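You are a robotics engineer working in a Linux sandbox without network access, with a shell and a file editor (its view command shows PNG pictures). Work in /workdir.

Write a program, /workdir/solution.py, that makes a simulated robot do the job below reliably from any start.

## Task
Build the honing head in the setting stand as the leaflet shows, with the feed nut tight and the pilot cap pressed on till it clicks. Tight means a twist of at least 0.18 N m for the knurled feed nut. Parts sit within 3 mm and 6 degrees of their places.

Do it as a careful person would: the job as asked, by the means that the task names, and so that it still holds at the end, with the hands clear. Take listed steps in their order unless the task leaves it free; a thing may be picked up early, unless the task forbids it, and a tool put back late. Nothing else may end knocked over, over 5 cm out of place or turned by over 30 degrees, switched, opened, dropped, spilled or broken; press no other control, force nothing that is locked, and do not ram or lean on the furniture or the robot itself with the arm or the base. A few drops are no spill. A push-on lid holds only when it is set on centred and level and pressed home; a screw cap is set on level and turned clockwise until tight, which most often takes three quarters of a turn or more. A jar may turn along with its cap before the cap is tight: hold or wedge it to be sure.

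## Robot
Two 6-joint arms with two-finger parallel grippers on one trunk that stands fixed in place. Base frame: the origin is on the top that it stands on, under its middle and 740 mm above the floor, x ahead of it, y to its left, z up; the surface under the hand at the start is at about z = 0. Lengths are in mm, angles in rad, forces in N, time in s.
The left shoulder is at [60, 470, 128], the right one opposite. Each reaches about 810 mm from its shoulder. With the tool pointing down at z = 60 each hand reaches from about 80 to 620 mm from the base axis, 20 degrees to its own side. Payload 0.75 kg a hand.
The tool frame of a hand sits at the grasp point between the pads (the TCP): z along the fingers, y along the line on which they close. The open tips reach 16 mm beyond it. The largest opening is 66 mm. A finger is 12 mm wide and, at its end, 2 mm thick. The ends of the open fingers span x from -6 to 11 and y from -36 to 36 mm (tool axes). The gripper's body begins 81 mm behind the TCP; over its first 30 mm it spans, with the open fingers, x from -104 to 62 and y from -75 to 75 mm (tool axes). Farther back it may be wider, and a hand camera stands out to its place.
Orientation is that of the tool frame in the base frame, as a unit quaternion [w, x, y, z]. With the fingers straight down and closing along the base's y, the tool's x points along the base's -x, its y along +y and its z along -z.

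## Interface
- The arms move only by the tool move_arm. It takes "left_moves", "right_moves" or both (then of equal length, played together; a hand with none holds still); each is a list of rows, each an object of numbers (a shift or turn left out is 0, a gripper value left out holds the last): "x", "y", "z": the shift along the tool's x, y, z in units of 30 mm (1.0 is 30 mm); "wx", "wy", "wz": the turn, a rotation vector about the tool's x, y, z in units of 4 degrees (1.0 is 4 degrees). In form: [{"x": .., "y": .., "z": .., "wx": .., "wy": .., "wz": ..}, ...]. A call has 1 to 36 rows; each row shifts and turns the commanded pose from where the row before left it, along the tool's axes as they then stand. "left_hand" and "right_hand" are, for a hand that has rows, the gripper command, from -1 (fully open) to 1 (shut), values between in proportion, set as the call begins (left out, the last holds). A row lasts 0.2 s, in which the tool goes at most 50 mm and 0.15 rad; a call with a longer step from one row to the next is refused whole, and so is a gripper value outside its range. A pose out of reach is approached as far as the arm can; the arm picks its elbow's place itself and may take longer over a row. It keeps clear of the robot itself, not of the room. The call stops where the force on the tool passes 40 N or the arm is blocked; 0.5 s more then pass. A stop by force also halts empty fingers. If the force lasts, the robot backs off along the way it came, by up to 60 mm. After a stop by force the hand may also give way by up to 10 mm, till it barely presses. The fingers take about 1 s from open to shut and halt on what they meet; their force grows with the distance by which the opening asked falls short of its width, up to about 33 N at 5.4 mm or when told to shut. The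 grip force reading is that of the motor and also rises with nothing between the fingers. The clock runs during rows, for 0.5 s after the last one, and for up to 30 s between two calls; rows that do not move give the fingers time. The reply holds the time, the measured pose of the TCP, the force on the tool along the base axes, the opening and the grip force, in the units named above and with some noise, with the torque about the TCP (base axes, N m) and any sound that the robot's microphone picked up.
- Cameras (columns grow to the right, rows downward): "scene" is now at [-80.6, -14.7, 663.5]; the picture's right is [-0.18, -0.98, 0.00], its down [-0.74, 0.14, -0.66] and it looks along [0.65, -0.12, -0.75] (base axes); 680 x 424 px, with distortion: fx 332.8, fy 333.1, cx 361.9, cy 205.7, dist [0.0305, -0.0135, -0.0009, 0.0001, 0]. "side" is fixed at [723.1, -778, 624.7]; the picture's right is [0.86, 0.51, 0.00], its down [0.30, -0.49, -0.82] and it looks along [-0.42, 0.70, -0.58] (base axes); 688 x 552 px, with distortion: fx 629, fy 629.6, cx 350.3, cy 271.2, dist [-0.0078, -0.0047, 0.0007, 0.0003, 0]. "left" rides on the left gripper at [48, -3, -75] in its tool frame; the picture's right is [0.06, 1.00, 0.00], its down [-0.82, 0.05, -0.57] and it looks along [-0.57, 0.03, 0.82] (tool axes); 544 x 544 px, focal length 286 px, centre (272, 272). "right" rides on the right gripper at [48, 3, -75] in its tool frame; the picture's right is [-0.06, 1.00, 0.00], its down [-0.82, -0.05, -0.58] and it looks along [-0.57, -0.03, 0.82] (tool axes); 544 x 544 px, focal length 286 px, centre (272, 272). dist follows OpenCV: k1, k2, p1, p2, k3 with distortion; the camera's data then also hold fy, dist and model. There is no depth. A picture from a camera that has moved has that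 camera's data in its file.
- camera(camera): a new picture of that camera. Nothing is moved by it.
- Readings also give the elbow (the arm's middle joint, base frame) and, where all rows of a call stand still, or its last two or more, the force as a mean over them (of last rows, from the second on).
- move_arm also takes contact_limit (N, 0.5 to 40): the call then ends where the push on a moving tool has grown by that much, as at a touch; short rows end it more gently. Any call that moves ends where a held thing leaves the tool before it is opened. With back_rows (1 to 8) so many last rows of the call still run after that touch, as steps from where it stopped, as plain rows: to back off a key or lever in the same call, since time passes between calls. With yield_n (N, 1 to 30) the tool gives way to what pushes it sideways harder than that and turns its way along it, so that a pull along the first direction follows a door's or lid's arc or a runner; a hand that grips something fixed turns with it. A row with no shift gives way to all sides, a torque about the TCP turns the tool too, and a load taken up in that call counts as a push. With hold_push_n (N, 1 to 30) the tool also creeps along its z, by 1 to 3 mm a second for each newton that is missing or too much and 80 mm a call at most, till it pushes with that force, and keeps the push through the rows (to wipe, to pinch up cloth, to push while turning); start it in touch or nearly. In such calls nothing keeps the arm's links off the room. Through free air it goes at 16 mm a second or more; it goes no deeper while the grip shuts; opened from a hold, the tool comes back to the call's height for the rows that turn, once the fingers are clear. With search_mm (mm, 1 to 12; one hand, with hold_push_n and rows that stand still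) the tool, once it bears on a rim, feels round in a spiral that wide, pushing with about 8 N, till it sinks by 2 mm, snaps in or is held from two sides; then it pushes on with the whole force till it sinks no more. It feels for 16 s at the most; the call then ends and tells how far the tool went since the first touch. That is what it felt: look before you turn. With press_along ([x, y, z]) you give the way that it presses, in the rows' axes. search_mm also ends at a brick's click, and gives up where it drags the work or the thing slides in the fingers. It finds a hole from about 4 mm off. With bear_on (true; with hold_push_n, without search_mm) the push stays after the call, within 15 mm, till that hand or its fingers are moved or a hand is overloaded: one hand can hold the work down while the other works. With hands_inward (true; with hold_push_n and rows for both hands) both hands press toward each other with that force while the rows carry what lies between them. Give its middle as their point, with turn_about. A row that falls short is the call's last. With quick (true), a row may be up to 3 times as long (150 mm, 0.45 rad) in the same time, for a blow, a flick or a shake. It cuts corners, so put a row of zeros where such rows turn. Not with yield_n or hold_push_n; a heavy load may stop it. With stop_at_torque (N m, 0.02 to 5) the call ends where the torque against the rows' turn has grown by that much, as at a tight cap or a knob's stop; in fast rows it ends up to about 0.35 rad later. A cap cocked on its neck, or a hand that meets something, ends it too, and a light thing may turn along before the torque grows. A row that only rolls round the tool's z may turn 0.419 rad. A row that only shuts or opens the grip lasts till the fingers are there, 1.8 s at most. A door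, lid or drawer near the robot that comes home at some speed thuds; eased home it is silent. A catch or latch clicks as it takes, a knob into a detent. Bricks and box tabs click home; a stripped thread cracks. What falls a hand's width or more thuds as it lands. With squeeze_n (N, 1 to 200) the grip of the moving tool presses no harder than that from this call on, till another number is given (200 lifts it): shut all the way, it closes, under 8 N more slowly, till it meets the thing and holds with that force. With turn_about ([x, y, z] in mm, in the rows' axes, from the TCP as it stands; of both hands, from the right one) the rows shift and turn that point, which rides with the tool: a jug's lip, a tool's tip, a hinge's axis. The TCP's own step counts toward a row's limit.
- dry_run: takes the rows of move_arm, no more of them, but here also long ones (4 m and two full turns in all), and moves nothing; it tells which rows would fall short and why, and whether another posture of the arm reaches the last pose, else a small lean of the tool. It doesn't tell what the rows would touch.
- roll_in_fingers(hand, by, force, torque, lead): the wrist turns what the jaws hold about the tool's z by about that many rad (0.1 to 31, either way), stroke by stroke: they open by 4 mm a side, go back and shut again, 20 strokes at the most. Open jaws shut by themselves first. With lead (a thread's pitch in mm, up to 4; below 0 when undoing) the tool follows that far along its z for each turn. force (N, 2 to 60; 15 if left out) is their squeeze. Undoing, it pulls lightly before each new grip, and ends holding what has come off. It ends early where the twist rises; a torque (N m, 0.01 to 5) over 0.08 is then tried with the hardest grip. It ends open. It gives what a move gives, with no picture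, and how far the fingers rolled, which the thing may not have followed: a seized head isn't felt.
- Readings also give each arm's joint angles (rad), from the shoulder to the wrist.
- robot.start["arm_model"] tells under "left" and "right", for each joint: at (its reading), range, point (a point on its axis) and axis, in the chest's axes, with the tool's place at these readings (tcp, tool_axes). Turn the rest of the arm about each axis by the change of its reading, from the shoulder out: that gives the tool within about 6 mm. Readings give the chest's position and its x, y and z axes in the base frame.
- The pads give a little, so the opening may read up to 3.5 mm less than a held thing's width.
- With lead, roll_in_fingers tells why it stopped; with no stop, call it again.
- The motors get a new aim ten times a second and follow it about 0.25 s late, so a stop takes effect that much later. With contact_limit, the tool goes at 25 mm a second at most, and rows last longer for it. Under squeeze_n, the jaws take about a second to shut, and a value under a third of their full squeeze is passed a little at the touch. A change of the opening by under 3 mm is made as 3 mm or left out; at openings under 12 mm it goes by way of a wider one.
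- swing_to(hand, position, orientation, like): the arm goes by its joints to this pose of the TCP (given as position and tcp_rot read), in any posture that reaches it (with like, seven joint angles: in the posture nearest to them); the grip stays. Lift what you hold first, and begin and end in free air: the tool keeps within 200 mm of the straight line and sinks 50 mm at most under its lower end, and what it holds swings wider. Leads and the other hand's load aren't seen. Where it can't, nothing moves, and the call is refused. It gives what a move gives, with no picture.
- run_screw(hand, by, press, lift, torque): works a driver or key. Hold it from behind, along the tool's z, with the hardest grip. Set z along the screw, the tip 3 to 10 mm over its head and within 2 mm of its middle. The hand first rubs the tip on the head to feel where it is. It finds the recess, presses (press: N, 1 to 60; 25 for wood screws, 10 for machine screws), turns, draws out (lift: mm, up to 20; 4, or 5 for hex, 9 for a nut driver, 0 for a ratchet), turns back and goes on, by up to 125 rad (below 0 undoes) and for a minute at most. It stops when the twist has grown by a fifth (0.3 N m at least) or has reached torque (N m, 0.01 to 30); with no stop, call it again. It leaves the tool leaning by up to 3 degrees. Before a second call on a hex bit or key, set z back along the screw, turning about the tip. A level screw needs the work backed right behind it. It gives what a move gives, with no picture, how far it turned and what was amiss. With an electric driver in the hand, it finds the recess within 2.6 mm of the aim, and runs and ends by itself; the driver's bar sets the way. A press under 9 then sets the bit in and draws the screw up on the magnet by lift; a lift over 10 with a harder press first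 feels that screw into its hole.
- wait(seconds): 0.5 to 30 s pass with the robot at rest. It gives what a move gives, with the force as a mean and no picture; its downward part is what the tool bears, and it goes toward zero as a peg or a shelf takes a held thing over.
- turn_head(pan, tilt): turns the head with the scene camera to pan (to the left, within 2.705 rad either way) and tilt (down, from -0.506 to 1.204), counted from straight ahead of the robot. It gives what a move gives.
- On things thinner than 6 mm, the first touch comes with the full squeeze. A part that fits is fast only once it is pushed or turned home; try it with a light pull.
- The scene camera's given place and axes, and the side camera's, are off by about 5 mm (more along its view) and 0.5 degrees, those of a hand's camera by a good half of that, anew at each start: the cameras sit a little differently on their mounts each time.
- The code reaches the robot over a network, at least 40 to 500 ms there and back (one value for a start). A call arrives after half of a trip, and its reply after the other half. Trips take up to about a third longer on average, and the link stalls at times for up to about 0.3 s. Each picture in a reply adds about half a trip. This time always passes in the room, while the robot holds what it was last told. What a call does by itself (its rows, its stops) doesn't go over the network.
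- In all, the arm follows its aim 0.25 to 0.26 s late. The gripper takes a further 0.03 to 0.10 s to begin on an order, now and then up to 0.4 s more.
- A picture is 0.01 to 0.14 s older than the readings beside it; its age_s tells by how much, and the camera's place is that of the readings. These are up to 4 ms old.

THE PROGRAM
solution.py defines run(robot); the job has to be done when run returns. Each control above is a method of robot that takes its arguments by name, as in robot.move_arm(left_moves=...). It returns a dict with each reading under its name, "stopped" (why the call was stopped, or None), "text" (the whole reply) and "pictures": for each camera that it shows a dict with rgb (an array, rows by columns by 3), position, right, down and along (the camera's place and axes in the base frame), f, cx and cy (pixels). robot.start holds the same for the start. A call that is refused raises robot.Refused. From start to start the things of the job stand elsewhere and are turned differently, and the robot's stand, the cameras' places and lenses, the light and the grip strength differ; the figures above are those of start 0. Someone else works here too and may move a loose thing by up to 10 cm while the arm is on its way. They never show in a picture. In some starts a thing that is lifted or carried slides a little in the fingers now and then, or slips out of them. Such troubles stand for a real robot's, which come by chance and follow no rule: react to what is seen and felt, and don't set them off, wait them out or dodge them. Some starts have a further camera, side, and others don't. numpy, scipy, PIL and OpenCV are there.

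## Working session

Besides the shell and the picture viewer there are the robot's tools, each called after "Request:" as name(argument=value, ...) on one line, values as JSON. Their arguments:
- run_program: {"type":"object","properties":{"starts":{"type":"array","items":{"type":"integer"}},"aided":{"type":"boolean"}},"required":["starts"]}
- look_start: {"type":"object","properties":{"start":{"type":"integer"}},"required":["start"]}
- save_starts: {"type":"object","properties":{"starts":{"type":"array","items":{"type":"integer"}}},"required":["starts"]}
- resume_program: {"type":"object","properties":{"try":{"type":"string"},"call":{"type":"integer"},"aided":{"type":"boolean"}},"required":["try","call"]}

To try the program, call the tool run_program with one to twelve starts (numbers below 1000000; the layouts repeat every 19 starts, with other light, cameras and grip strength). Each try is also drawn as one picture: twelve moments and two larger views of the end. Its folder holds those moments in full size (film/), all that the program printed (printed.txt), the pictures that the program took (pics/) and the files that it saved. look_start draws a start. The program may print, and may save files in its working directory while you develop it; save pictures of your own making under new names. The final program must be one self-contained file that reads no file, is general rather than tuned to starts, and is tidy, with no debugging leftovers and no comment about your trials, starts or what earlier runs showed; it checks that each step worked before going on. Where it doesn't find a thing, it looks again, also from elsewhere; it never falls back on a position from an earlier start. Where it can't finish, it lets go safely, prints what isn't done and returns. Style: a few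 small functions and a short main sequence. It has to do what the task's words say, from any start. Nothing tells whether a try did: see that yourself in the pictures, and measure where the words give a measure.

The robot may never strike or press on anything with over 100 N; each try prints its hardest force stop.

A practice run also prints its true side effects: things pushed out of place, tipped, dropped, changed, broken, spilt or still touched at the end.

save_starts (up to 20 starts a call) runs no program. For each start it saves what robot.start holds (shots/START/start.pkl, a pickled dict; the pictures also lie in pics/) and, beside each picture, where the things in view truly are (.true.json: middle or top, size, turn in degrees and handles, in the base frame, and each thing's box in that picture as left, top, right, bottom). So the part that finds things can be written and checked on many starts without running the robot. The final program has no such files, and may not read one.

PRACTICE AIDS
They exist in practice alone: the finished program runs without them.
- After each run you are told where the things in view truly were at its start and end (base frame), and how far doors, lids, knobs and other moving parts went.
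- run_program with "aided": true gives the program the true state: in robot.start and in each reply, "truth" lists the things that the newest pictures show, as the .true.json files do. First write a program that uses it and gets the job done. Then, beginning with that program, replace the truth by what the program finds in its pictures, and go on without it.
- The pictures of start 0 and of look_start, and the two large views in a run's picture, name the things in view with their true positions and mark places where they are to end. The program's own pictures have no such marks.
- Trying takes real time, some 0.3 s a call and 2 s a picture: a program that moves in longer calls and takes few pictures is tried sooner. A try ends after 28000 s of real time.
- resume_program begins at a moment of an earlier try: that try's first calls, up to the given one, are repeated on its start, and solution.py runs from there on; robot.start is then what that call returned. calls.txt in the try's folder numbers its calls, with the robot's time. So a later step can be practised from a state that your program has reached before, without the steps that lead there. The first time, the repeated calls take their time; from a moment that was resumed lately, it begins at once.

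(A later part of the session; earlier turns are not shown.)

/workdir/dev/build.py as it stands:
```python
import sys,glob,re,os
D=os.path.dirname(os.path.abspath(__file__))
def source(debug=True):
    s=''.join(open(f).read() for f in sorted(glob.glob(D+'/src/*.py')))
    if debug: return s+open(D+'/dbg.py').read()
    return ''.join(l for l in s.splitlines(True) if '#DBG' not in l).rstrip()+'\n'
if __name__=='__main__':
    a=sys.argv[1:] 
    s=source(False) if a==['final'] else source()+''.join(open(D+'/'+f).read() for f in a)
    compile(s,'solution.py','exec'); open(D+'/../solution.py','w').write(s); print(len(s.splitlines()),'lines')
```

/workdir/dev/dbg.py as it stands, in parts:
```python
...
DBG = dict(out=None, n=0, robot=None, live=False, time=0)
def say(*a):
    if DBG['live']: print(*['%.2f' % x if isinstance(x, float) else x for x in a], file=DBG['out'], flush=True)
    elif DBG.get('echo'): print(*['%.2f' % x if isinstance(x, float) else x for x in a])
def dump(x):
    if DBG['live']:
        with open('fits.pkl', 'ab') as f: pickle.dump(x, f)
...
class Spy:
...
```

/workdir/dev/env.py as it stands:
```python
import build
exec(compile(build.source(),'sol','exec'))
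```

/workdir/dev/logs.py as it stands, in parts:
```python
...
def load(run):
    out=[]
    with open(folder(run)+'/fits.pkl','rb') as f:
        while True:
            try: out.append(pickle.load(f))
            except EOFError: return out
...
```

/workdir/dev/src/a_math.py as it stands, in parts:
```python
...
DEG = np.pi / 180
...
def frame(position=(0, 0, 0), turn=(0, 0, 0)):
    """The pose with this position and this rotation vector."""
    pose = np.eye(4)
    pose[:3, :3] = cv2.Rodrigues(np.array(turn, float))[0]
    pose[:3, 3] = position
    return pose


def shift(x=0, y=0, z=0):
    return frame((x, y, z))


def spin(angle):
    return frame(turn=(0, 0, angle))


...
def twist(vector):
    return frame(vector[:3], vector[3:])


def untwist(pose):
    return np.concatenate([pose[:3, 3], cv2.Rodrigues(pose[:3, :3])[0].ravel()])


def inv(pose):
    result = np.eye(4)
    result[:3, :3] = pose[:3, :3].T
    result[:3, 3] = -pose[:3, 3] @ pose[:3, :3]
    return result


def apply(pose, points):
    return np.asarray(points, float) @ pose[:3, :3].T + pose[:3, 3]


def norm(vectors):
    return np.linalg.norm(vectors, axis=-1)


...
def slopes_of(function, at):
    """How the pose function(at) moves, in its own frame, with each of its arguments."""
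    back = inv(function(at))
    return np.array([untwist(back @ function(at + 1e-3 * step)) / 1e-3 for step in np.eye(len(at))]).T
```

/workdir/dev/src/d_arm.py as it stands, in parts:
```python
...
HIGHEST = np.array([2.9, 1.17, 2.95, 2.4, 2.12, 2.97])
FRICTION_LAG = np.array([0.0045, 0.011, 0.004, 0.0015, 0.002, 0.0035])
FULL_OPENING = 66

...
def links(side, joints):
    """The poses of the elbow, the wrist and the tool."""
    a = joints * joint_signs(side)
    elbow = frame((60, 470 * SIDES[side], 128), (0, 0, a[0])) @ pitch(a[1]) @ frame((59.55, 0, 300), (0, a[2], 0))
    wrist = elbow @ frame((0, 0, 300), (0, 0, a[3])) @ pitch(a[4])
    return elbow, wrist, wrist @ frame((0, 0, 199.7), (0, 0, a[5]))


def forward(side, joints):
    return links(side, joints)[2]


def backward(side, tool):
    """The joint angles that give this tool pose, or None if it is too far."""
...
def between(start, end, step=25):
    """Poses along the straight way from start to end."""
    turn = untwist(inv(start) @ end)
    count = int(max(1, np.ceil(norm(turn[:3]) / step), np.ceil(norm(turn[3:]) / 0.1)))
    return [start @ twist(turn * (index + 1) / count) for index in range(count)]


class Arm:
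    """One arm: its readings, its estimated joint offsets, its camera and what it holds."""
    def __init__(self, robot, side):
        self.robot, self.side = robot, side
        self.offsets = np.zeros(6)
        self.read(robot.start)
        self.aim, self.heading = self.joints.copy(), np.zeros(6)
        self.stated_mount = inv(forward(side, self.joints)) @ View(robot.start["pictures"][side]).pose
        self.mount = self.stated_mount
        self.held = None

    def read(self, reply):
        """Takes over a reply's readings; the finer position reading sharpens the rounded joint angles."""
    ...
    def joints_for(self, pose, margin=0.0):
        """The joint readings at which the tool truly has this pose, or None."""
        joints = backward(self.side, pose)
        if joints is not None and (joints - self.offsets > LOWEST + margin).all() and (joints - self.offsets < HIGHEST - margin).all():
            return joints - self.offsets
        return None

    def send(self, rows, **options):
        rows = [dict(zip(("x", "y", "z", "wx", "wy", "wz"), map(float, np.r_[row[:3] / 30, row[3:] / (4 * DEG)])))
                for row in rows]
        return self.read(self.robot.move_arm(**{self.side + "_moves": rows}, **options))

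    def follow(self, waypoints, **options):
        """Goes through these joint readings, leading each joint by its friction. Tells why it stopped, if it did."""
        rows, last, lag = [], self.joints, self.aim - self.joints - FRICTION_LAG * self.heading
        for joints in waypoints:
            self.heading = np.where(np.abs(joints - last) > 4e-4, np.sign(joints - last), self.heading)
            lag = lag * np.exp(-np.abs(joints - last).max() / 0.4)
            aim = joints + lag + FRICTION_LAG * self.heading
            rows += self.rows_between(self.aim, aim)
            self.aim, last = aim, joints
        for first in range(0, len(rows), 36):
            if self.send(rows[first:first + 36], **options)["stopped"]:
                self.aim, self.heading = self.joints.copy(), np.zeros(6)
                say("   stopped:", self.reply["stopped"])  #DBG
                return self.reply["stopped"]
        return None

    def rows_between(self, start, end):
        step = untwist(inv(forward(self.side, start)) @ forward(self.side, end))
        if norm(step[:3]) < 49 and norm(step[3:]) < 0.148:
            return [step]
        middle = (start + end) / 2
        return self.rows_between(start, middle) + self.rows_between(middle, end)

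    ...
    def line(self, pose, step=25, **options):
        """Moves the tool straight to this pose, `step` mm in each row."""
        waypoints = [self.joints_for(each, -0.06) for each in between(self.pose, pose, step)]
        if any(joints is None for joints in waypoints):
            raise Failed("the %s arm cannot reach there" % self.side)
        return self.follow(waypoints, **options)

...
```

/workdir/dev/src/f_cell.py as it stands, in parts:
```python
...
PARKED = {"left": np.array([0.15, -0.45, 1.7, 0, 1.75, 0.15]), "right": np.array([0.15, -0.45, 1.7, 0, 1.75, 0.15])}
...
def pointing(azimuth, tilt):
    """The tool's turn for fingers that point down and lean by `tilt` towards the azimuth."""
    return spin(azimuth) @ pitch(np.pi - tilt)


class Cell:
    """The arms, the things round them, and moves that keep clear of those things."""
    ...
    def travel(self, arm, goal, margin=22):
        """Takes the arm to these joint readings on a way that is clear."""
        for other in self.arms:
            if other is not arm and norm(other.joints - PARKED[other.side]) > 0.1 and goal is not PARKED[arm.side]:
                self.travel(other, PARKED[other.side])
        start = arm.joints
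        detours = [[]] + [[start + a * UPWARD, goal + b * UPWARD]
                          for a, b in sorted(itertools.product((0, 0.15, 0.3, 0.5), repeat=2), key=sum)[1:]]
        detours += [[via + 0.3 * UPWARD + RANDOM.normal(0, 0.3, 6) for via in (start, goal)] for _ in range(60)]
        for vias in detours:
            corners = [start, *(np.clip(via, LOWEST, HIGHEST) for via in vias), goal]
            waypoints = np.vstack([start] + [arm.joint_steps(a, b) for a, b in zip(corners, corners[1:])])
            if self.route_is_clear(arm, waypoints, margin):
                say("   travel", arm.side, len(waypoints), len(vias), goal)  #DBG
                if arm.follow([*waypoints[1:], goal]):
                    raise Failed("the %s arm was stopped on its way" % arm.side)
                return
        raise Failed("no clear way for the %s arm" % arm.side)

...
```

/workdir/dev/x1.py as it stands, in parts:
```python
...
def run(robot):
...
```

```bash
cd /workdir/dev; cat > q6.py <<'E'
from logs import *
import pickle,sys
from scipy.optimize import least_squares
np.set_printoptions(precision=2,suppress=True,linewidth=200,formatter={'float':lambda v:'%7.2f'%v})
def segs(run,side):
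    L=load(run); st=pickle.load(open('/workdir/shots/%s/start.pkl'%(int(run.split('_')[1])%19),'rb'))
    class R: start=st
    arm=Arm(R,side); base=forward(side,arm.joints); rel=np.eye(4); out=[]
    for x in L:
        if x[0]!='call' or side+'_moves' not in x[3]: continue
        path=[]
        for r in x[3][side+'_moves']:
            rel=rel@frame(np.array([r['x'],r['y'],r['z']])*30,np.array([r['wx'],r['wy'],r['wz']])*4*DEG); path.append(rel)
        q0=arm.joints; arm.read(x[4])
        if x[4]['stopped']: break
        out.append((x[1],path,q0,arm.joints,x[4]))
    return base,out
def loads(q):
    e,w,t=links('left',q); sh=np.array([60,470,128]); u=spin(-q[0])[:3,0]
    r=lambda p:(p-sh)@u
    hand=apply(t,(-10,0,-110)); m=[(1.0,(sh+e[:3,3])/2),(0.8,(e[:3,3]+w[:3,3])/2),(0.9,hand)]
    return np.array([0,sum(a*r(p) for a,p in m),sum(a*(r(p)-r(e[:3,3])) for a,p in m[1:]),0,0,0])/1000, (hand-w[:3,3])*0.9/1000
S=[segs(r,'left') for r in ('9_16','9_18','9_8')]
free=[[not (r==0 and (50<=n<=56 or 93<=n<=101)) for n,*_ in s] for r,(b,s) in enumerate(S)]
def resid(p,detail=False):
    w0,k,s,b0=p[:6],p[6:8],p[8:10],p[10:16]; out=[]; info=[]
    for i,(base,s_) in enumerate(S):
        B=base@twist(p[16+6*i:22+6*i]*[1,1,1,1e-3,1e-3,1e-3])
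        for n,path,q0,q1,rep in s_:
            g=G[i,n]; w=(w0+np.r_[0,k*g[1:3],0,0,0])*1e-3; b=(b0+np.r_[0,s*g[1:3],0,0,0])*1e-3
            q=q0.copy()
            for rel in path[-4:]:
                c=backward('left',B@rel)
                if c is not None: q=np.clip(q,c-b-abs(w),c-b+abs(w))
            d=untwist(inv(forward('left',q))@forward('left',q1)); R=forward('left',q1)[:3,:3]
            out.append(np.r_[R@d[:3],R@d[3:]*200]); info.append((i,n,len(path),(q1-q)*1e3))
    if detail: return np.array(out),info
    return np.r_[np.concatenate(out),b0/10,p[16:]/5]
G={(i,n):loads(q1)[0] for i,(b,s) in enumerate(S) for n,path,q0,q1,rep in s}
print(np.array(list(G.values())).mean(0),np.array(list(G.values())).std(0))
p0=np.r_[5,8,5,2,3,4,5,5,0,0,np.zeros(6),np.zeros(18)]
r=least_squares(resid,p0,loss='soft_l1',f_scale=0.7,diff_step=None,max_nfev=15,x_scale=1)
p=r.x; print('w0',p[:6],'k',p[6:8],'s',p[8:10],'b0',p[10:16]); print(p[16:].reshape(-1,6))
o,info=resid(p,True); print('mad sd',1.48*np.median(abs(o),0),'sd',o.std(0))
print('joint',1.48*np.median(abs(np.array([x[3] for x in info])),0))
print('autocorr',[round(np.corrcoef(o[1:,k],o[:-1,k])[0,1],2) for k in range(6)])
for a,x in list(zip(o,info))[:90]: print(x[:3],a,x[3])
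E
time OMP_NUM_THREADS=1 python3 q6.py
```

```text
[   0.00    0.72    0.38    0.00    0.00    0.00] [   0.00    0.19    0.05    0.00    0.00    0.00]
w0 [   6.01    3.56    6.57    3.91    2.24    4.11] k [  14.65    4.10] s [ -22.67  -34.86] b0 [  -0.18    4.45    8.02    0.19   -1.83    0.93]
[[   0.63   -0.26   -5.76   11.52  -10.98    0.69]
 [   0.74    1.01   -5.05   11.47   -7.81   -0.28]
 [   0.02   -0.50   -2.88    5.08   -7.64   -0.97]]
mad sd [   0.76    0.78    1.13    0.85    0.66    0.51] sd [   1.68    1.17    6.43    2.44    1.68    1.02]
joint [   1.67    2.94    3.22    4.36    5.08    3.99]
autocorr [np.float64(0.38), np.float64(0.55), np.float64(0.71), np.float64(0.75), np.float64(0.65), np.float64(0.46)]
(0, 3, 14) [   0.25   -0.57   -0.63   -2.90    0.63    0.49] [ -11.43    1.05    1.54   16.21   -1.31   -3.82]
(0, 11, 15) [  -0.51    0.12    0.66    0.48    0.13    0.81] [   1.90   -0.82   -1.77   -3.73    3.37    8.07]
(0, 13, 8) [   0.13    0.09    0.26    0.10   -0.18    0.30] [   0.93   -0.26   -0.75   -2.32    0.74    3.03]
(0, 15, 5) [  -0.78    0.11   -0.29    0.45    0.74   -0.26] [   1.53   -0.53   -0.72   -3.12    5.11    4.76]
(0, 17, 2) [   0.38    1.16   -0.62    0.36    0.42    1.81] [   1.55   -2.26    1.70  -20.00   -0.61   26.76]
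(0, 18, 14) [  -0.32    1.29   -0.75    0.10    0.42    0.10] [  -1.44   -4.83   10.93    1.45   -4.48   -0.52]
(0, 20, 2) [   0.38    1.23    1.09    0.18    0.26    0.67] [  -1.91   -2.19    0.17    0.31    3.64    1.13]
(0, 21, 1) [  -0.70    0.27    1.14    0.53    0.87    0.02] [   0.07    1.42   -7.05    1.93   10.35   -0.77]
(0, 22, 1) [   1.48   -0.61    6.40   -1.22   -0.70    0.53] [  -1.63   -0.33  -19.98    1.12   13.37   -0.19]
(0, 23, 1) [   0.52   -0.45    4.14   -0.76    0.00    0.24] [  -1.01   -0.31  -13.07    2.57   10.36   -0.83]
(0, 24, 1) [  -0.87    0.41    0.29    0.36    0.23    0.90] [   1.12   -1.99    2.46   -1.08    2.16    5.56]
(0, 25, 1) [  -0.74   -0.11    2.78   -0.53    0.12    0.12] [   0.48   -4.20   -1.54    2.01    4.10    0.65]
(0, 26, 1) [   0.75    0.63   -0.43   -1.12    1.28    0.62] [  -4.67   -0.25    1.45    8.81   -1.76   -1.75]
(0, 27, 2) [  -0.23    2.10   -0.35   -0.14    0.68    0.70] [  -2.92   -7.35   14.27    2.90   -5.31    0.92]
(0, 28, 1) [  -0.39    0.80    0.07    0.60   -0.44    0.15] [   0.97   -3.47    6.27   -3.94   -1.61    2.17]
(0, 29, 1) [   0.11    0.13   -0.18    0.64    0.20   -0.39] [   0.00    2.94   -5.10   -0.75    5.10   -2.43]
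(0, 30, 1) [   0.21    0.42    1.05   -0.47    0.38    0.27] [  -1.73   -1.99    0.06    3.07    1.22   -0.74]
(0, 31, 1) [  -0.72    0.97    1.06    0.55    0.87   -0.10] [  -0.69   -1.83   -0.75    2.05    7.31   -2.00]
(0, 32, 1) [   0.09    1.48    2.36   -0.63   -0.26    0.38] [  -2.01   -9.62   10.09    0.89   -3.73    0.17]
(0, 33, 1) [  -0.90    0.19   -0.60   -0.09    0.17    0.44] [   0.86   -3.11    7.66    0.35   -4.09    3.48]
(0, 35, 2) [  -0.07   -0.36    0.12    0.21    0.02   -0.19] [   0.65    2.03   -4.18   -0.44    3.00   -0.52]
(0, 37, 5) [  -1.37    0.15   -9.04    3.45    3.59    0.21] [   0.55   22.54  -14.16    3.19   16.38    0.62]
(0, 39, 14) [  -5.86    1.43   -6.71    3.41    0.85   -1.68] [   9.83   -0.80   21.97   -3.23   -3.95    0.99]
(0, 41, 2) [   0.78    4.18   -6.05    3.57    0.78    0.65] [  -2.98    0.37   17.47   -3.98   -0.04    0.26]
(0, 42, 1) [  -1.42    0.53   -1.60    1.26   -0.39   -0.15] [   3.65   -0.28    4.99   -4.88   -0.04    3.00]
(0, 43, 1) [  -1.17    0.70    1.26    1.18    0.21   -0.16] [   1.96    0.14   -5.16   -1.85   10.65    2.31]
(0, 44, 1) [  -0.05    1.95   -1.79    1.78    0.46    0.45] [  -0.71   -0.16    5.16   -1.92    3.88    2.00]
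(0, 45, 1) [   0.57    0.11   -0.22    0.22   -0.96   -0.28] [   0.65   -0.17    0.83   -4.70   -1.60   -0.83]
(0, 46, 1) [  -0.53    1.59   -0.03    1.82    0.35   -0.30] [   0.38    0.63   -2.03   -2.14   10.47   -0.05]
(0, 47, 1) [  -0.43    2.53   -0.18    2.29    0.74   -0.19] [  -0.79   -0.59    0.33   -1.28   12.32   -0.52]
(0, 49, 2) [  -0.19    1.49   -0.01    1.53    0.37   -0.00] [  -0.29    0.34   -1.55   -1.58    8.93    0.61]
(0, 50, 2) [   0.11    1.17   -0.58    1.14   -0.07   -0.04] [  -0.12   -0.01    1.23   -2.73    3.85    0.22]
(0, 51, 2) [   0.12    1.59   -9.05    2.86    0.41    0.25] [   0.19    9.33   12.16   -4.17   -7.77    1.03]
(0, 52, 1) [   0.54    2.34   -5.68    2.07   -0.09    0.26] [  -0.91    1.89   14.47   -4.66   -7.17    0.11]
(0, 53, 1) [   0.23    1.97   -1.91    2.45   -0.06   -0.18] [  -0.00    2.82   -0.03   -5.50    8.23    0.51]
(0, 54, 1) [  -0.35    2.53    0.65    1.11    0.65   -0.07] [  -1.66   -5.56    6.96    0.89    5.22   -1.62]
(0, 56, 2) [  -0.64    1.09    0.01    0.81    0.39   -0.11] [   0.17   -1.64    2.34    0.05    3.84    0.00]
(0, 57, 4) [   0.61    0.35    1.24   -0.60   -0.44    1.05] [  -0.75   -4.10    3.29   -1.43   -3.30    4.24]
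(0, 59, 2) [   0.33    0.47    2.70   -0.26   -0.12    0.07] [  -0.94   -2.68   -4.24    0.01    5.50    0.00]
(0, 60, 20) [  -0.30    1.65   -1.22    1.52   -0.38    0.96] [   1.54    3.25    1.61    1.12    6.66    2.12]
(0, 62, 2) [  -0.69    2.48    0.98    0.67    0.30    0.19] [   0.86   -7.53    6.35    3.77    3.41   -3.72]
(0, 63, 1) [   0.17    0.25    1.88   -0.97    0.70   -0.07] [  -2.08   -7.44    1.05    3.76   -2.30   -4.68]
(0, 64, 2) [   0.61    1.26   -0.30   -1.21    0.62    0.65] [  -3.55   -4.28    5.93    0.17   -6.40    5.06]
(0, 65, 1) [   0.25    0.71   -0.50    0.11    0.79    0.26] [  -2.45   -1.01    1.31    3.69   -2.31   -2.97]
(0, 66, 1) [   0.73    0.52   -0.96   -0.53    0.58   -0.46] [  -3.57   -1.62    4.86   -1.72   -8.53    0.79]
(0, 68, 2) [   0.48    0.23    0.26   -0.46    0.54    1.23] [  -2.36   -0.32   -2.34    4.72    1.22    0.00]
(0, 70, 5) [  -0.38    2.51    0.17   -0.88    1.08    0.33] [  -2.09   -9.78    9.72    4.56   -4.92    0.73]
(0, 72, 21) [   2.82   -0.50    1.34    0.79    0.44   -0.70] [  -6.11    7.06  -16.82   -3.90   16.97    1.35]
(0, 74, 1) [   1.52    0.31    2.69    0.85   -0.21   -0.83] [  -3.69    0.59  -12.41  -10.63   15.78    6.69]
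(0, 75, 1) [   1.24    0.10    0.03    0.61   -0.89    0.23] [  -0.55    1.10   -3.26   -9.28    0.52    5.47]
(0, 76, 1) [   0.11   -0.31   -0.44    0.20   -0.24   -0.60] [  -0.17    2.15   -2.10   -0.09    1.71   -3.00]
(0, 77, 1) [   3.57   -0.20    3.48   -0.29   -0.79    0.70] [  -5.20    0.77  -12.60   -8.90    7.20    7.50]
(0, 78, 1) [   1.03   -0.62    1.14    0.28   -0.94   -0.19] [  -0.05    1.66   -7.16   -8.76    3.04    4.97]
(0, 79, 1) [   0.34   -1.33    1.44    0.13   -0.57   -0.69] [   0.88    2.97   -9.78   -6.58    5.62    4.00]
(0, 80, 1) [   0.81   -0.29   -0.68   -0.37    0.48    0.44] [  -1.69    2.40   -0.16    5.60   -1.74   -3.24]
(0, 81, 1) [   0.68    0.26    0.18    0.22   -0.85   -0.05] [  -0.36   -0.44   -0.55   -4.70   -0.69    0.68]
(0, 83, 1) [   0.05   -0.95   -0.48    0.31   -0.02    0.11] [   1.54    3.30   -3.92   -3.94    0.04    4.76]
(0, 84, 1) [   0.09    0.03   -0.89    0.24   -0.71   -0.36] [   0.50    0.87    1.20   -1.50   -2.17   -3.02]
(0, 85, 1) [   0.10    0.05   -1.19    0.70   -0.64    0.21] [   1.57    1.06    0.83   -6.97   -2.88    4.40]
(0, 86, 1) [  -0.60    1.42   -0.63    1.26   -0.06    0.34] [   1.14   -3.13    3.69   -9.94    1.24    9.51]
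(0, 87, 1) [  -0.23   -1.00   -0.10   -0.51   -0.45   -0.22] [   1.58    1.58   -0.70    2.40   -3.69   -3.56]
(0, 88, 1) [   0.32   -0.30   -2.03    0.73   -1.20   -0.78] [   1.01    3.80   -0.34   -4.30   -2.37   -4.15]
(0, 89, 1) [   0.16   -0.85    1.79   -0.70    1.05    0.49] [  -0.66    0.52   -5.21    3.27    3.60    4.15]
(0, 90, 1) [  -0.30    0.06   -0.47    0.41   -0.22   -0.82] [   0.06    1.04   -0.91   -0.80    2.81   -3.00]
(0, 92, 2) [  -0.90    0.75   -1.61    0.19   -0.27   -0.67] [   0.53   -1.05    6.73    4.32   -3.01   -8.52]
(0, 93, 1) [   0.24   -0.12    1.62   -0.10   -1.10    0.21] [   1.46   -2.64   -1.67   -8.19   -1.61    6.00]
(0, 94, 2) [   0.45    0.33   -3.48    1.66   -0.17   -0.77] [  -0.70    6.29   -1.18   -4.92    2.87   -1.66]
(0, 95, 1) [   0.57   -0.69   -0.09    1.09   -0.05   -0.68] [  -0.28    4.72   -9.46   -9.75    8.61    7.03]
(0, 96, 4) [   0.26   -0.62    2.31   -0.41    0.90    0.46] [  -0.70   -0.71   -6.13   -1.65    5.71    8.30]
(0, 97, 5) [  -0.51   -1.04    0.33   -0.03    0.19    0.48] [   2.75    1.08   -2.72   -3.95   -1.57    8.19]
(0, 98, 5) [   0.94   -0.23   -0.02   -0.17   -0.71    1.26] [   1.03   -0.27    0.92   -3.95   -7.80    5.69]
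(0, 100, 2) [   0.27    0.12   -0.43    0.39   -0.89    0.05] [   0.99   -0.03    0.54   -6.05   -3.12    2.69]
(0, 101, 4) [   1.56    0.38   -0.22    0.36   -0.72    0.53] [  -1.65    0.73   -1.17   -5.65   -1.75    2.94]
(0, 103, 2) [  -1.15   -0.02   -0.39   -0.30    0.77   -0.95] [  -0.37    0.51    1.54    8.98    3.55   -9.00]
(0, 104, 18) [   3.80    2.01   -2.99   -0.01   -1.42    0.07] [  -7.16    5.26   -1.79   -8.83   -5.76   -8.41]
(0, 106, 1) [   2.68    1.81   -0.76   -0.27   -0.45   -0.42] [  -6.13    2.66   -2.96   -5.41    1.42   -7.42]
(0, 107, 1) [   2.18    0.82   -0.59    0.50   -0.46    0.22] [  -3.70    3.31   -4.75   -4.20    1.53    0.00]
(0, 108, 2) [   1.11   -0.43    0.71   -0.37   -0.25    0.39] [  -1.56    0.29   -3.90    0.74    1.22    0.78]
(0, 109, 1) [   0.61   -0.08   -0.39    0.75   -1.07    0.43] [   0.69   -0.37   -0.82   -3.55   -3.00    4.85]
(0, 110, 1) [   0.58   -0.00   -1.37    0.31    0.78   -0.40] [  -0.83    6.59   -4.04   -0.42    2.75   -2.11]
(0, 111, 1) [   1.66    0.22   -0.07   -0.08   -1.22   -0.09] [  -1.56   -0.02   -3.02   -4.35   -1.61   -0.66]
(0, 112, 1) [   0.19    0.54   -0.82    0.18   -0.53    0.08] [  -0.50   -0.54    2.64   -2.25   -3.59   -0.69]
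(0, 113, 1) [   0.54   -0.33   -1.00   -0.07   -0.23    0.14] [  -0.26    2.56   -1.24   -0.28   -2.39   -0.61]
(0, 114, 1) [   0.45   -0.12   -0.32    0.17   -0.19    0.37] [  -0.51    0.92   -0.89   -0.24   -1.03    1.49]
(0, 116, 2) [   0.65   -0.40   -0.40   -0.36   -0.69    0.45] [  -0.54   -0.12   -0.14    0.04   -4.02    0.00]
(0, 118, 5) [   0.09   -0.15   -0.73   -0.99   -0.85   -0.01] [  -0.13   -2.09    3.87   -0.34   -6.91   -4.64]
(0, 120, 28) [  -1.08   -1.58   -1.91    0.89    0.72    0.61] [   4.39    5.84   -4.39   -6.81   -0.22   12.57]
(0, 122, 1) [   0.52    0.68    0.07    0.63    0.37   -0.02] [  -1.84    0.14   -1.95   -2.33    5.56    2.37]
(0, 123, 1) [  -0.21    0.50   -2.07    1.14   -0.20    0.51] [   1.77    0.95    2.98   -8.07   -2.46    7.36]
(0, 124, 1) [   0.37   -0.14    0.03    0.19   -0.68   -0.50] [  -0.15    0.99   -2.09   -2.60    1.10   -1.86]
real	0m26.763s
user	0m26.654s
sys	0m0.084s
```

```bash
cd /workdir/dev; python3 - <<'E'
import re
s=open('src/d_arm.py').read()
s=s.replace('''FRICTION_LAG = np.array([0.0045, 0.011, 0.004, 0.0015, 0.002, 0.0035])
''','''FRICTION_LAG = np.array([0.005, 0.012, 0.005, 0.002, 0.002, 0.003])
STICKINESS = np.array([500, 200, 400, 30, 30, 10])
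TRIM_GAIN = 0.7
''')
s=s.replace('''        self.aim, self.heading = self.joints.copy(), np.zeros(6)
        self.stated_mount''','''        self.start_over()
        self.stated_mount''')
a=s.index('    def follow('); b=s.index('    def rows_between')
s=s[:a]+'''    def start_over(self):
        """After a stop the robot's command is where the arm is."""
        self.goal, self.aim, self.heading, self.trim = self.joints, self.joints, np.zeros(6), np.zeros(6)

    def follow(self, waypoints, **options):
        """Goes through these joint readings, leading each joint by its friction. Tells why it stopped, if it did."""
        rows = []
        for joints in waypoints:
            self.heading = np.clip(self.heading + (joints - self.goal) / 0.001, -1, 1)
            self.trim = self.trim * np.exp(-np.abs(joints - self.goal).max() / 1.5)
            aim = joints + self.trim + FRICTION_LAG * self.heading
            rows += self.rows_between(self.aim, aim)
            self.goal, self.aim = joints, aim
        for first in range(0, len(rows), 36):
            if self.send(rows[first:first + 36], **options)["stopped"]:
                self.start_over()
                say("   stopped:", self.reply["stopped"])  #DBG
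                return self.reply["stopped"]
        return None

    def miss(self, point):
        """How far this point of the tool lies from where it was sent."""
        return apply(self.pose, point) - apply(forward(self.side, self.goal + self.offsets), point)

    def learn(self, point):
        """Trims the next moves by the present miss, mostly with the joints that stick least."""
        slopes = slopes_of(lambda joints: forward(self.side, joints) @ shift(*point), self.joints)
        slopes *= np.array([1, 1, 1, 70, 70, 70])[:, None]
        square = slopes.T @ slopes
        self.trim = self.trim + TRIM_GAIN * np.linalg.solve(square + np.diag(STICKINESS ** 2), square @ (self.goal - self.joints))

'''+s[b:]
s=s.replace('between(self.pose, pose, step)]','between(forward(self.side, self.goal + self.offsets), pose, step)]')
open('src/d_arm.py','w').write(s)
s=open('src/f_cell.py').read()
s=s.replace("start = arm.joints\n","start = arm.goal\n")
open('src/f_cell.py','w').write(s)
E
cat > x2.py <<'E'
VARS=[dict(g=0.7,s=[500,200,400,30,30,10],z=0),dict(g=0.7,s=[500,200,400,30,30,10],z=2),dict(g=0.5,s=[50,50,50,30,30,10],z=0),
      dict(g=0.7,s=[1200,200,900,30,30,10],z=0),dict(g=0.4,s=[500,200,400,30,30,10],z=0)]
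def run(robot):
    global TRIM_GAIN, STICKINESS
    robot = Spy(robot); cell = Cell(robot); left, right = cell.arms
    rng=np.random.default_rng(int(abs(robot.start['pictures']['scene']['f'])*100)); out=[]
    for arm in (left,right):
        cell.travel(arm, PARKED[arm.side])
    for arm in (left,right):
        for trial in range(10):
            k=trial%5; v=VARS[k]; TRIM_GAIN=v['g']; STICKINESS=np.array(v['s'])
            while True:
                tool=shift(rng.uniform(180,320),rng.uniform(-110,-30),150)@pointing(rng.uniform(0,7),rng.choice([0,12,25,45,45])*DEG)
                qs=[arm.joints_for(shift(z=z)@tool,0.05) for z in (50,0,-40)]
                if all(q is not None and abs(q[3])<1.3 and abs(q[5])<2.2 for q in qs): break
            cell.travel(arm,qs[0]); P=(0,0,30); E=[np.r_[arm.miss(P),untwist(inv(shift(z=50)@tool)@arm.pose)[3:]/DEG]]
            for z in (20,8,4,0,0,0,-4,-8,-12,-30):
                arm.learn(P)
                goal=shift(z=z)@tool
                way=[arm.joints_for(each,-0.06) for each in between(forward(arm.side,arm.goal),goal,10)]
                arm.follow(way+way[-1:]*v['z'])
                E.append(np.r_[arm.miss(P),untwist(inv(goal)@arm.pose)[3:]/DEG])
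            out.append((arm.side,k,qs[1],np.array(E)))
            pickle.dump(out,open('servo.pkl','wb'))
            arm.line(shift(z=50)@tool)
E
python3 build.py x2.py
```

```text
1019 lines
```

Request:
run_program(starts=[0,19,38,57,76,95])

```text
start 0: the program ran to its end; ended at 309 s after 243 calls; force stops 0; side effects: none; picture: runs/010_start0/film.png
truly, at the start (base frame, mm): head body middle [505.0, 241.0, 78.0], turned 127.0 degrees; honing stone middle [340.0, 215.0, 37.0], turned 180.0 degrees; honing stone middle [340.0, 165.0, 37.0], turned 180.0 degrees; honing stone middle [340.0, 115.0, 37.0], turned 180.0 degrees; honing stone middle [340.0, 65.0, 37.0], turned 180.0 degrees; expander cone middle [523.0, -49.0, 25.0], turned -18.0 degrees; retaining cup middle [201.0, -192.0, 8.0], turned 164.0 degrees; feed spring middle [207.0, -298.0, 9.0], turned 45.0 degrees; thrust washer middle [450.0, -400.0, 21.0], turned -90.0 degrees; knurled feed nut middle [275.0, -502.0, 7.0], turned 81.0 degrees; pilot cap middle [533.0, -90.0, 9.0], turned 147.0 degrees; leaflet middle [688.0, -166.0, 133.0], turned -96.0 degrees
truly, at the end (base frame, mm): head body middle [505.0, 241.0, 78.0], turned 127.0 degrees; honing stone middle [340.0, 215.0, 37.0], turned 180.0 degrees; honing stone middle [340.0, 165.0, 37.0], turned 180.0 degrees; honing stone middle [340.0, 115.0, 37.0], turned 180.0 degrees; honing stone middle [340.0, 65.0, 37.0], turned 180.0 degrees; expander cone middle [523.0, -49.0, 25.0], turned -18.0 degrees; retaining cup middle [201.0, -192.0, 8.0], turned 164.0 degrees; feed spring middle [207.0, -298.0, 9.0], turned 45.0 degrees; thrust washer middle [450.0, -400.0, 21.0], turned -90.0 degrees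; knurled feed nut middle [275.0, -502.0, 7.0], turned 81.0 degrees; pilot cap middle [533.0, -90.0, 9.0], turned 147.0 degrees; leaflet middle [688.0, -166.0, 133.0], turned -96.0 degrees

start 19: the program ran to its end; ended at 330 s after 243 calls; force stops 0; side effects: none; picture: runs/010_start19/film.png
truly, at the start (base frame, mm): head body middle [505.0, 241.0, 78.0], turned 127.0 degrees; honing stone middle [340.0, 215.0, 37.0], turned 180.0 degrees; honing stone middle [340.0, 165.0, 37.0], turned 180.0 degrees; honing stone middle [340.0, 115.0, 37.0], turned 180.0 degrees; honing stone middle [340.0, 65.0, 37.0], turned 180.0 degrees; expander cone middle [523.0, -49.0, 25.0], turned -18.0 degrees; retaining cup middle [201.0, -192.0, 8.0], turned 164.0 degrees; feed spring middle [207.0, -298.0, 9.0], turned 45.0 degrees; thrust washer middle [450.0, -400.0, 21.0], turned -90.0 degrees; knurled feed nut middle [275.0, -502.0, 7.0], turned 81.0 degrees; pilot cap middle [533.0, -90.0, 9.0], turned 147.0 degrees; leaflet middle [688.0, -166.0, 133.0], turned -96.0 degrees
truly, at the end (base frame, mm): head body middle [505.0, 241.0, 78.0], turned 127.0 degrees; honing stone middle [340.0, 215.0, 37.0], turned 180.0 degrees; honing stone middle [340.0, 165.0, 37.0], turned 180.0 degrees; honing stone middle [340.0, 115.0, 37.0], turned 180.0 degrees; honing stone middle [340.0, 65.0, 37.0], turned 180.0 degrees; expander cone middle [523.0, -49.0, 25.0], turned -18.0 degrees; retaining cup middle [201.0, -192.0, 8.0], turned 164.0 degrees; feed spring middle [207.0, -298.0, 9.0], turned 45.0 degrees; thrust washer middle [450.0, -400.0, 21.0], turned -90.0 degrees; knurled feed nut middle [275.0, -502.0, 7.0], turned 81.0 degrees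; pilot cap middle [533.0, -90.0, 9.0], turned 147.0 degrees; leaflet middle [688.0, -166.0, 133.0], turned -96.0 degrees

start 38: the program ran to its end; ended at 376 s after 243 calls; force stops 0; side effects: none; picture: runs/010_start38/film.png
truly, at the start (base frame, mm): head body middle [505.0, 241.0, 78.0], turned 127.0 degrees; honing stone middle [340.0, 215.0, 37.0], turned -180.0 degrees; honing stone middle [340.0, 165.0, 37.0], turned -180.0 degrees; honing stone middle [340.0, 115.0, 37.0], turned -180.0 degrees; honing stone middle [340.0, 65.0, 37.0], turned -180.0 degrees; expander cone middle [523.0, -49.0, 25.0], turned -18.0 degrees; retaining cup middle [201.0, -192.0, 8.0], turned 164.0 degrees; feed spring middle [207.0, -298.0, 9.0], turned 45.0 degrees; thrust washer middle [450.0, -400.0, 21.0], turned -90.0 degrees; knurled feed nut middle [275.0, -502.0, 7.0], turned 81.0 degrees; pilot cap middle [533.0, -90.0, 9.0], turned 147.0 degrees; leaflet middle [688.0, -165.0, 133.0], turned -96.0 degrees
truly, at the end (base frame, mm): head body middle [505.0, 241.0, 78.0], turned 127.0 degrees; honing stone middle [340.0, 215.0, 37.0], turned -180.0 degrees; honing stone middle [340.0, 165.0, 37.0], turned -180.0 degrees; honing stone middle [340.0, 115.0, 37.0], turned -180.0 degrees; honing stone middle [340.0, 65.0, 37.0], turned -180.0 degrees; expander cone middle [523.0, -49.0, 25.0], turned -18.0 degrees; retaining cup middle [201.0, -192.0, 8.0], turned 164.0 degrees; feed spring middle [207.0, -298.0, 9.0], turned 45.0 degrees; thrust washer middle [450.0, -400.0, 21.0], turned -90.0 degrees; knurled feed nut middle [275.0, -502.0, 7.0], turned 81.0 degrees; pilot cap middle [533.0, -90.0, 9.0], turned 147.0 degrees

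start 57: the program ran to its end; ended at 392 s after 243 calls; force stops 0; side effects: none; picture: runs/010_start57/film.png
truly, at the start (base frame, mm): head body middle [505.0, 241.0, 78.0], turned 127.0 degrees; honing stone middle [340.0, 215.0, 37.0], turned -180.0 degrees; honing stone middle [340.0, 165.0, 37.0], turned -180.0 degrees; honing stone middle [340.0, 115.0, 37.0], turned -180.0 degrees; honing stone middle [340.0, 65.0, 37.0], turned -180.0 degrees; expander cone middle [523.0, -49.0, 25.0], turned -18.0 degrees; retaining cup middle [201.0, -192.0, 8.0], turned 164.0 degrees; feed spring middle [207.0, -298.0, 9.0], turned 45.0 degrees; thrust washer middle [450.0, -400.0, 21.0], turned -90.0 degrees; knurled feed nut middle [275.0, -502.0, 7.0], turned 81.0 degrees; pilot cap middle [533.0, -90.0, 9.0], turned 147.0 degrees; leaflet middle [688.0, -165.0, 133.0], turned -96.0 degrees
truly, at the end (base frame, mm): head body middle [505.0, 241.0, 78.0], turned 127.0 degrees; honing stone middle [340.0, 215.0, 37.0], turned -180.0 degrees; honing stone middle [340.0, 165.0, 37.0], turned -180.0 degrees; honing stone middle [340.0, 115.0, 37.0], turned -180.0 degrees; honing stone middle [340.0, 65.0, 37.0], turned -180.0 degrees; expander cone middle [523.0, -49.0, 25.0], turned -18.0 degrees; retaining cup middle [201.0, -192.0, 8.0], turned 164.0 degrees; feed spring middle [207.0, -298.0, 9.0], turned 45.0 degrees; thrust washer middle [450.0, -400.0, 21.0], turned -90.0 degrees; knurled feed nut middle [275.0, -502.0, 7.0], turned 81.0 degrees; pilot cap middle [533.0, -90.0, 9.0], turned 147.0 degrees

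start 76: the program ran to its end; ended at 291 s after 243 calls; force stops 0; side effects: none; picture: runs/010_start76/film.png
truly, at the start (base frame, mm): head body middle [505.0, 241.0, 78.0], turned 127.0 degrees; honing stone middle [340.0, 215.0, 37.0], turned 180.0 degrees; honing stone middle [340.0, 165.0, 37.0], turned 180.0 degrees; honing stone middle [340.0, 115.0, 37.0], turned 180.0 degrees; honing stone middle [340.0, 65.0, 37.0], turned 180.0 degrees; expander cone middle [523.0, -49.0, 25.0], turned -18.0 degrees; retaining cup middle [201.0, -192.0, 8.0], turned 164.0 degrees; feed spring middle [207.0, -298.0, 9.0], turned 45.0 degrees; thrust washer middle [450.0, -400.0, 21.0], turned -90.0 degrees; knurled feed nut middle [275.0, -502.0, 7.0], turned 81.0 degrees; pilot cap middle [533.0, -90.0, 9.0], turned 147.0 degrees; leaflet middle [688.0, -166.0, 133.0], turned -96.0 degrees
truly, at the end (base frame, mm): head body middle [505.0, 241.0, 78.0], turned 127.0 degrees; honing stone middle [340.0, 215.0, 37.0], turned 180.0 degrees; honing stone middle [340.0, 165.0, 37.0], turned 180.0 degrees; honing stone middle [340.0, 115.0, 37.0], turned 180.0 degrees; honing stone middle [340.0, 65.0, 37.0], turned 180.0 degrees; expander cone middle [523.0, -49.0, 25.0], turned -18.0 degrees; retaining cup middle [201.0, -192.0, 8.0], turned 164.0 degrees; feed spring middle [207.0, -298.0, 9.0], turned 45.0 degrees; thrust washer middle [450.0, -400.0, 21.0], turned -90.0 degrees; knurled feed nut middle [275.0, -502.0, 7.0], turned 81.0 degrees; pilot cap middle [533.0, -90.0, 9.0], turned 147.0 degrees

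start 95: the program ran to its end; ended at 369 s after 243 calls; force stops 0; side effects: none; picture: runs/010_start95/film.png
truly, at the start (base frame, mm): head body middle [505.0, 241.0, 78.0], turned 127.0 degrees; honing stone middle [340.0, 215.0, 37.0], turned -180.0 degrees; honing stone middle [340.0, 165.0, 37.0], turned -180.0 degrees; honing stone middle [340.0, 115.0, 37.0], turned -180.0 degrees; honing stone middle [340.0, 65.0, 37.0], turned -180.0 degrees; expander cone middle [523.0, -49.0, 25.0], turned -18.0 degrees; retaining cup middle [201.0, -192.0, 8.0], turned 164.0 degrees; feed spring middle [207.0, -298.0, 9.0], turned 45.0 degrees; thrust washer middle [450.0, -400.0, 21.0], turned -90.0 degrees; knurled feed nut middle [275.0, -502.0, 7.0], turned 81.0 degrees; pilot cap middle [533.0, -90.0, 9.0], turned 147.0 degrees; leaflet middle [688.0, -165.0, 133.0], turned -96.0 degrees
truly, at the end (base frame, mm): head body middle [505.0, 241.0, 78.0], turned 127.0 degrees; honing stone middle [340.0, 215.0, 37.0], turned -180.0 degrees; honing stone middle [340.0, 165.0, 37.0], turned -180.0 degrees; honing stone middle [340.0, 115.0, 37.0], turned -180.0 degrees; honing stone middle [340.0, 65.0, 37.0], turned -180.0 degrees; expander cone middle [523.0, -49.0, 25.0], turned -18.0 degrees; retaining cup middle [201.0, -192.0, 8.0], turned 164.0 degrees; feed spring middle [207.0, -298.0, 9.0], turned 45.0 degrees; thrust washer middle [450.0, -400.0, 21.0], turned -90.0 degrees; knurled feed nut middle [275.0, -502.0, 7.0], turned 81.0 degrees; pilot cap middle [533.0, -90.0, 9.0], turned 147.0 degrees
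```

```bash
cd /workdir/dev; cat > q7.py <<'E'
import pickle,glob,numpy as np,sys
np.set_printoptions(precision=2,suppress=True,linewidth=200,formatter={'float':lambda v:'%5.2f'%v})
D=[x for f in glob.glob('../runs/%s_*/servo.pkl'%sys.argv[1]) for x in pickle.load(open(f,'rb'))]
for k in sorted({d[1] for d in D}):
    E=np.array([d[3] for d in D if d[1]==k]); lat=np.linalg.norm(E[...,:2],axis=-1)
    print(k,len(E),'lat rms',np.sqrt((lat**2).mean(0)),'max',lat[:,2:].max().round(1))
    print('     z mean ',E[...,2].mean(0)); print('     z sd   ',E[...,2].std(0)); print('     rot rms',np.sqrt((E[...,3:]**2).sum(-1).mean(0)))
E
python3 q7.py 010
```

```text
0 24 lat rms [ 2.29  1.47  1.05  1.00  0.93  0.84  0.72  0.94  0.80  0.77  0.90] max 2.0
     z mean  [-3.58 -0.80 -0.24 -0.14 -0.08 -1.08 -1.40  0.73  0.69  0.88  0.75]
     z sd    [ 1.58  1.68  0.98  1.13  0.87  0.93  0.93  1.12  1.21  1.08  1.48]
     rot rms [ 0.86  0.67  0.68  0.66  0.70  0.72  0.74  0.63  0.59  0.58  0.59]
1 24 lat rms [ 2.49  1.63  1.08  0.97  0.73  0.82  0.81  1.12  0.84  0.91  0.92] max 2.7
     z mean  [-1.51 -0.95 -0.62 -0.24  0.09 -0.62 -1.05  0.81  0.83  0.14  0.24]
     z sd    [ 2.45  1.51  0.87  0.96  0.75  0.80  1.15  0.74  1.09  1.24  0.96]
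     rot rms [ 0.72  0.45  0.42  0.47  0.48  0.51  0.50  0.53  0.48  0.46  0.45]
2 24 lat rms [ 2.29  1.99  1.80  1.48  1.20  1.04  1.01  0.86  1.00  1.03  1.00] max 4.0
     z mean  [-2.10 -0.79 -0.19 -0.41 -0.33 -0.86 -1.42  0.61  0.34  0.56  0.87]
     z sd    [ 2.07  1.40  0.95  0.80  0.69  0.76  1.00  0.81  0.98  1.04  1.07]
     rot rms [ 0.69  0.47  0.41  0.37  0.33  0.29  0.31  0.26  0.27  0.28  0.31]
3 24 lat rms [ 2.68  1.61  1.22  0.93  0.85  0.66  0.65  1.02  0.69  0.71  0.74] max 2.3
     z mean  [-3.01 -0.66 -0.09 -0.04  0.03 -1.07 -1.34  0.83  0.67  0.31  0.61]
     z sd    [ 1.54  1.68  1.16  0.78  0.94  0.82  0.86  1.07  0.85  1.08  1.24]
     rot rms [ 0.71  0.57  0.56  0.61  0.67  0.67  0.72  0.70  0.72  0.71  0.76]
4 24 lat rms [ 2.04  1.75  1.32  1.06  1.16  1.06  0.85  0.92  0.81  0.89  0.86] max 3.3
     z mean  [-2.13 -0.89 -0.49 -0.24  0.05 -0.85 -1.43  0.39  0.64  0.48  0.50]
     z sd    [ 2.41  1.74  0.78  0.81  0.66  0.88  1.06  0.96  0.74  1.14  0.64]
     rot rms [ 0.74  0.59  0.51  0.50  0.50  0.50  0.53  0.52  0.52  0.50  0.53]
```

```bash
cd /workdir; tail -22 runs/009_start16/log.txt | cut -c1-220; tail -5 runs/009_start16/calls.txt; grep -A14 -e "--- 16" layouts.txt
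```

```text
   lower 47 [ 0.02  0.53 47.18] [0.07 0.06 0.33] [-0.4, 5.1, 0.6]
   >> 236 move_arm stops so far: 1, the hardest at 41 N
   lower 44 [-0.13  0.51 41.42] [ 0.22  0.25 -0.13] [2.0, -12.2, 0.3]
   >> 237 move_arm stops so far: 1, the hardest at 41 N
   lower 35 [ 0.45 -0.47 35.99] [-0.22 -0.18  0.09] [0.7, -0.5, 2.6]
   >> 238 move_arm stops so far: 1, the hardest at 41 N
   lower 25 [ 0.19  0.02 25.55] [ 0.1  -0.17 -0.1 ] [0.0, -1.8, 1.7]
   >> 239 move_arm stops so far: 1, the hardest at 41 N
   lower 12 [ 0.27 -0.63 15.27] [ 0.09 -0.01 -0.07] [-0.1, 0.9, 3.8]
   drift [-0.04  0.06 -0.02]
   fit #51 stone 0.77 18 [-0.11  0.03 -0.17] [ 0.    0.06 -0.02]
   inhand 0.77 [0.13 0.02 0.1 ] [0.01 0.06 0.02]
   TRUTH [([287.0, -50.0, 92.0], 0.0, 1), ([252.0, -49.0, 79.0], -180.0, 0), ([270.0, -68.0, 79.0], -92.0, 0), ([270.0, -32.0, 79.0], 90.0, 0)]
   >> 241 move_arm stops so far: 1, the hardest at 41 N
   grip 16.80 16.80 0.20
   >> 242 move_arm stops so far: 1, the hardest at 41 N
   drift [0.06 0.16 1.53]
   fit #52 body 0.62 387 [-2.26 -0.15 -0.06] [-0.34  0.12 -0.01]
   body in stand [-1.32 -0.29 14.05] [-0.13  0.11  0.02]
   TRUTH [([288.0, -50.0, 79.0], 0.0, 0), ([252.0, -49.0, 79.0], -180.0, 0), ([270.0, -68.0, 79.0], -92.0, 0), ([270.0, -32.0, 79.0], 90.0, 0)]
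   TRUTH [([270.0, -50.0, 94.0], 0.0, 0)]
== stone placed | call 243 t 312.30 cpu 12.86
239 308.8 s move_arm
240 309.1 s camera
241 310.7 s move_arm
242 312.3 s move_arm
243 312.5 s camera
--- 16 ['scene', 'right', 'left', 'side'] [343.1, 80.9, 221.2] [334.5, -251.5, 280.5] [-0.016, 1.082] [-0.0, 0.0, 128.0] (424, 680, 3) 277.5 [-94.   -1.1 646.1] (544, 544, 3) 285.7
    expander cone [268.0, -346.0, 25.0] [17.0, 17.0, 50.0] 142.0 0
    feed spring [178.0, -56.0, 9.0] [16.0, 16.0, 18.0] 172.0 0
    head body [433.0, 20.0, 78.0] [42.0, 42.0, 156.0] 67.0 0
    honing stone [240.0, 115.0, 37.0] [12.0, 12.0, 62.0] -180.0 0
    honing stone [240.0, 165.0, 37.0] [12.0, 12.0, 62.0] -180.0 0
    honing stone [240.0, 215.0, 37.0] [12.0, 12.0, 62.0] -180.0 0
    honing stone [240.0, 265.0, 37.0] [12.0, 12.0, 62.0] -180.0 0
    knurled feed nut [207.0, -242.0, 7.0] [32.0, 32.0, 14.0] 16.0 0
    leaflet [595.0, -31.0, 133.0] [420.0, 193.0, 265.0] -93.0 0
    pilot cap [398.0, -227.0, 9.0] [18.0, 18.0, 18.0] -76.0 0
    retaining cup [243.0, -151.0, 8.0] [45.0, 45.0, 16.0] 123.0 0
    thrust washer [353.0, -334.0, 16.0] [26.0, 26.0, 6.0] -94.0 36
--- 17 ['scene', 'right', 'left', 'side'] [394.7, 471.0, 202.5] [262.6, -327.0, 352.9] [-0.372, 1.065] [-0.1, 0.0, 127.9] (424, 680, 3) 347.3 [-97.4 -24.4 647.3] (544, 544, 3) 285.7
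    expander cone [84.0, -5.0, 25.0] [17.0, 17.0, 50.0] -100.0 0
```

```bash
cd /workdir; ls runs/002_start2/pics runs/003_start7/pics | head -60
```

```text
runs/002_start2/pics:
000_left.json
000_left.png
000_right.json
000_right.png
000_scene.json
000_scene.png
000_side.json
000_side.png
002_scene.json
002_scene.png
004_right.json
004_right.png
006_right.json
006_right.png
009_right.json
009_right.png
011_right.json
011_right.png
013_right.json
013_right.png
016_right.json
016_right.png
018_right.json
018_right.png
020_right.json
020_right.png
022_right.json
022_right.png
025_right.json
025_right.png

runs/003_start7/pics:
000_left.json
000_left.png
000_right.json
000_right.png
000_scene.json
000_scene.png
000_side.json
000_side.png
```

```bash
cd /workdir/dev; python3 sheet.py 2 all 0.75; python3 -c "
import cv2; print(cv2.imread('/workdir/pics/m1.png').shape)"
```

```text
(1632, 1530, 3)
```

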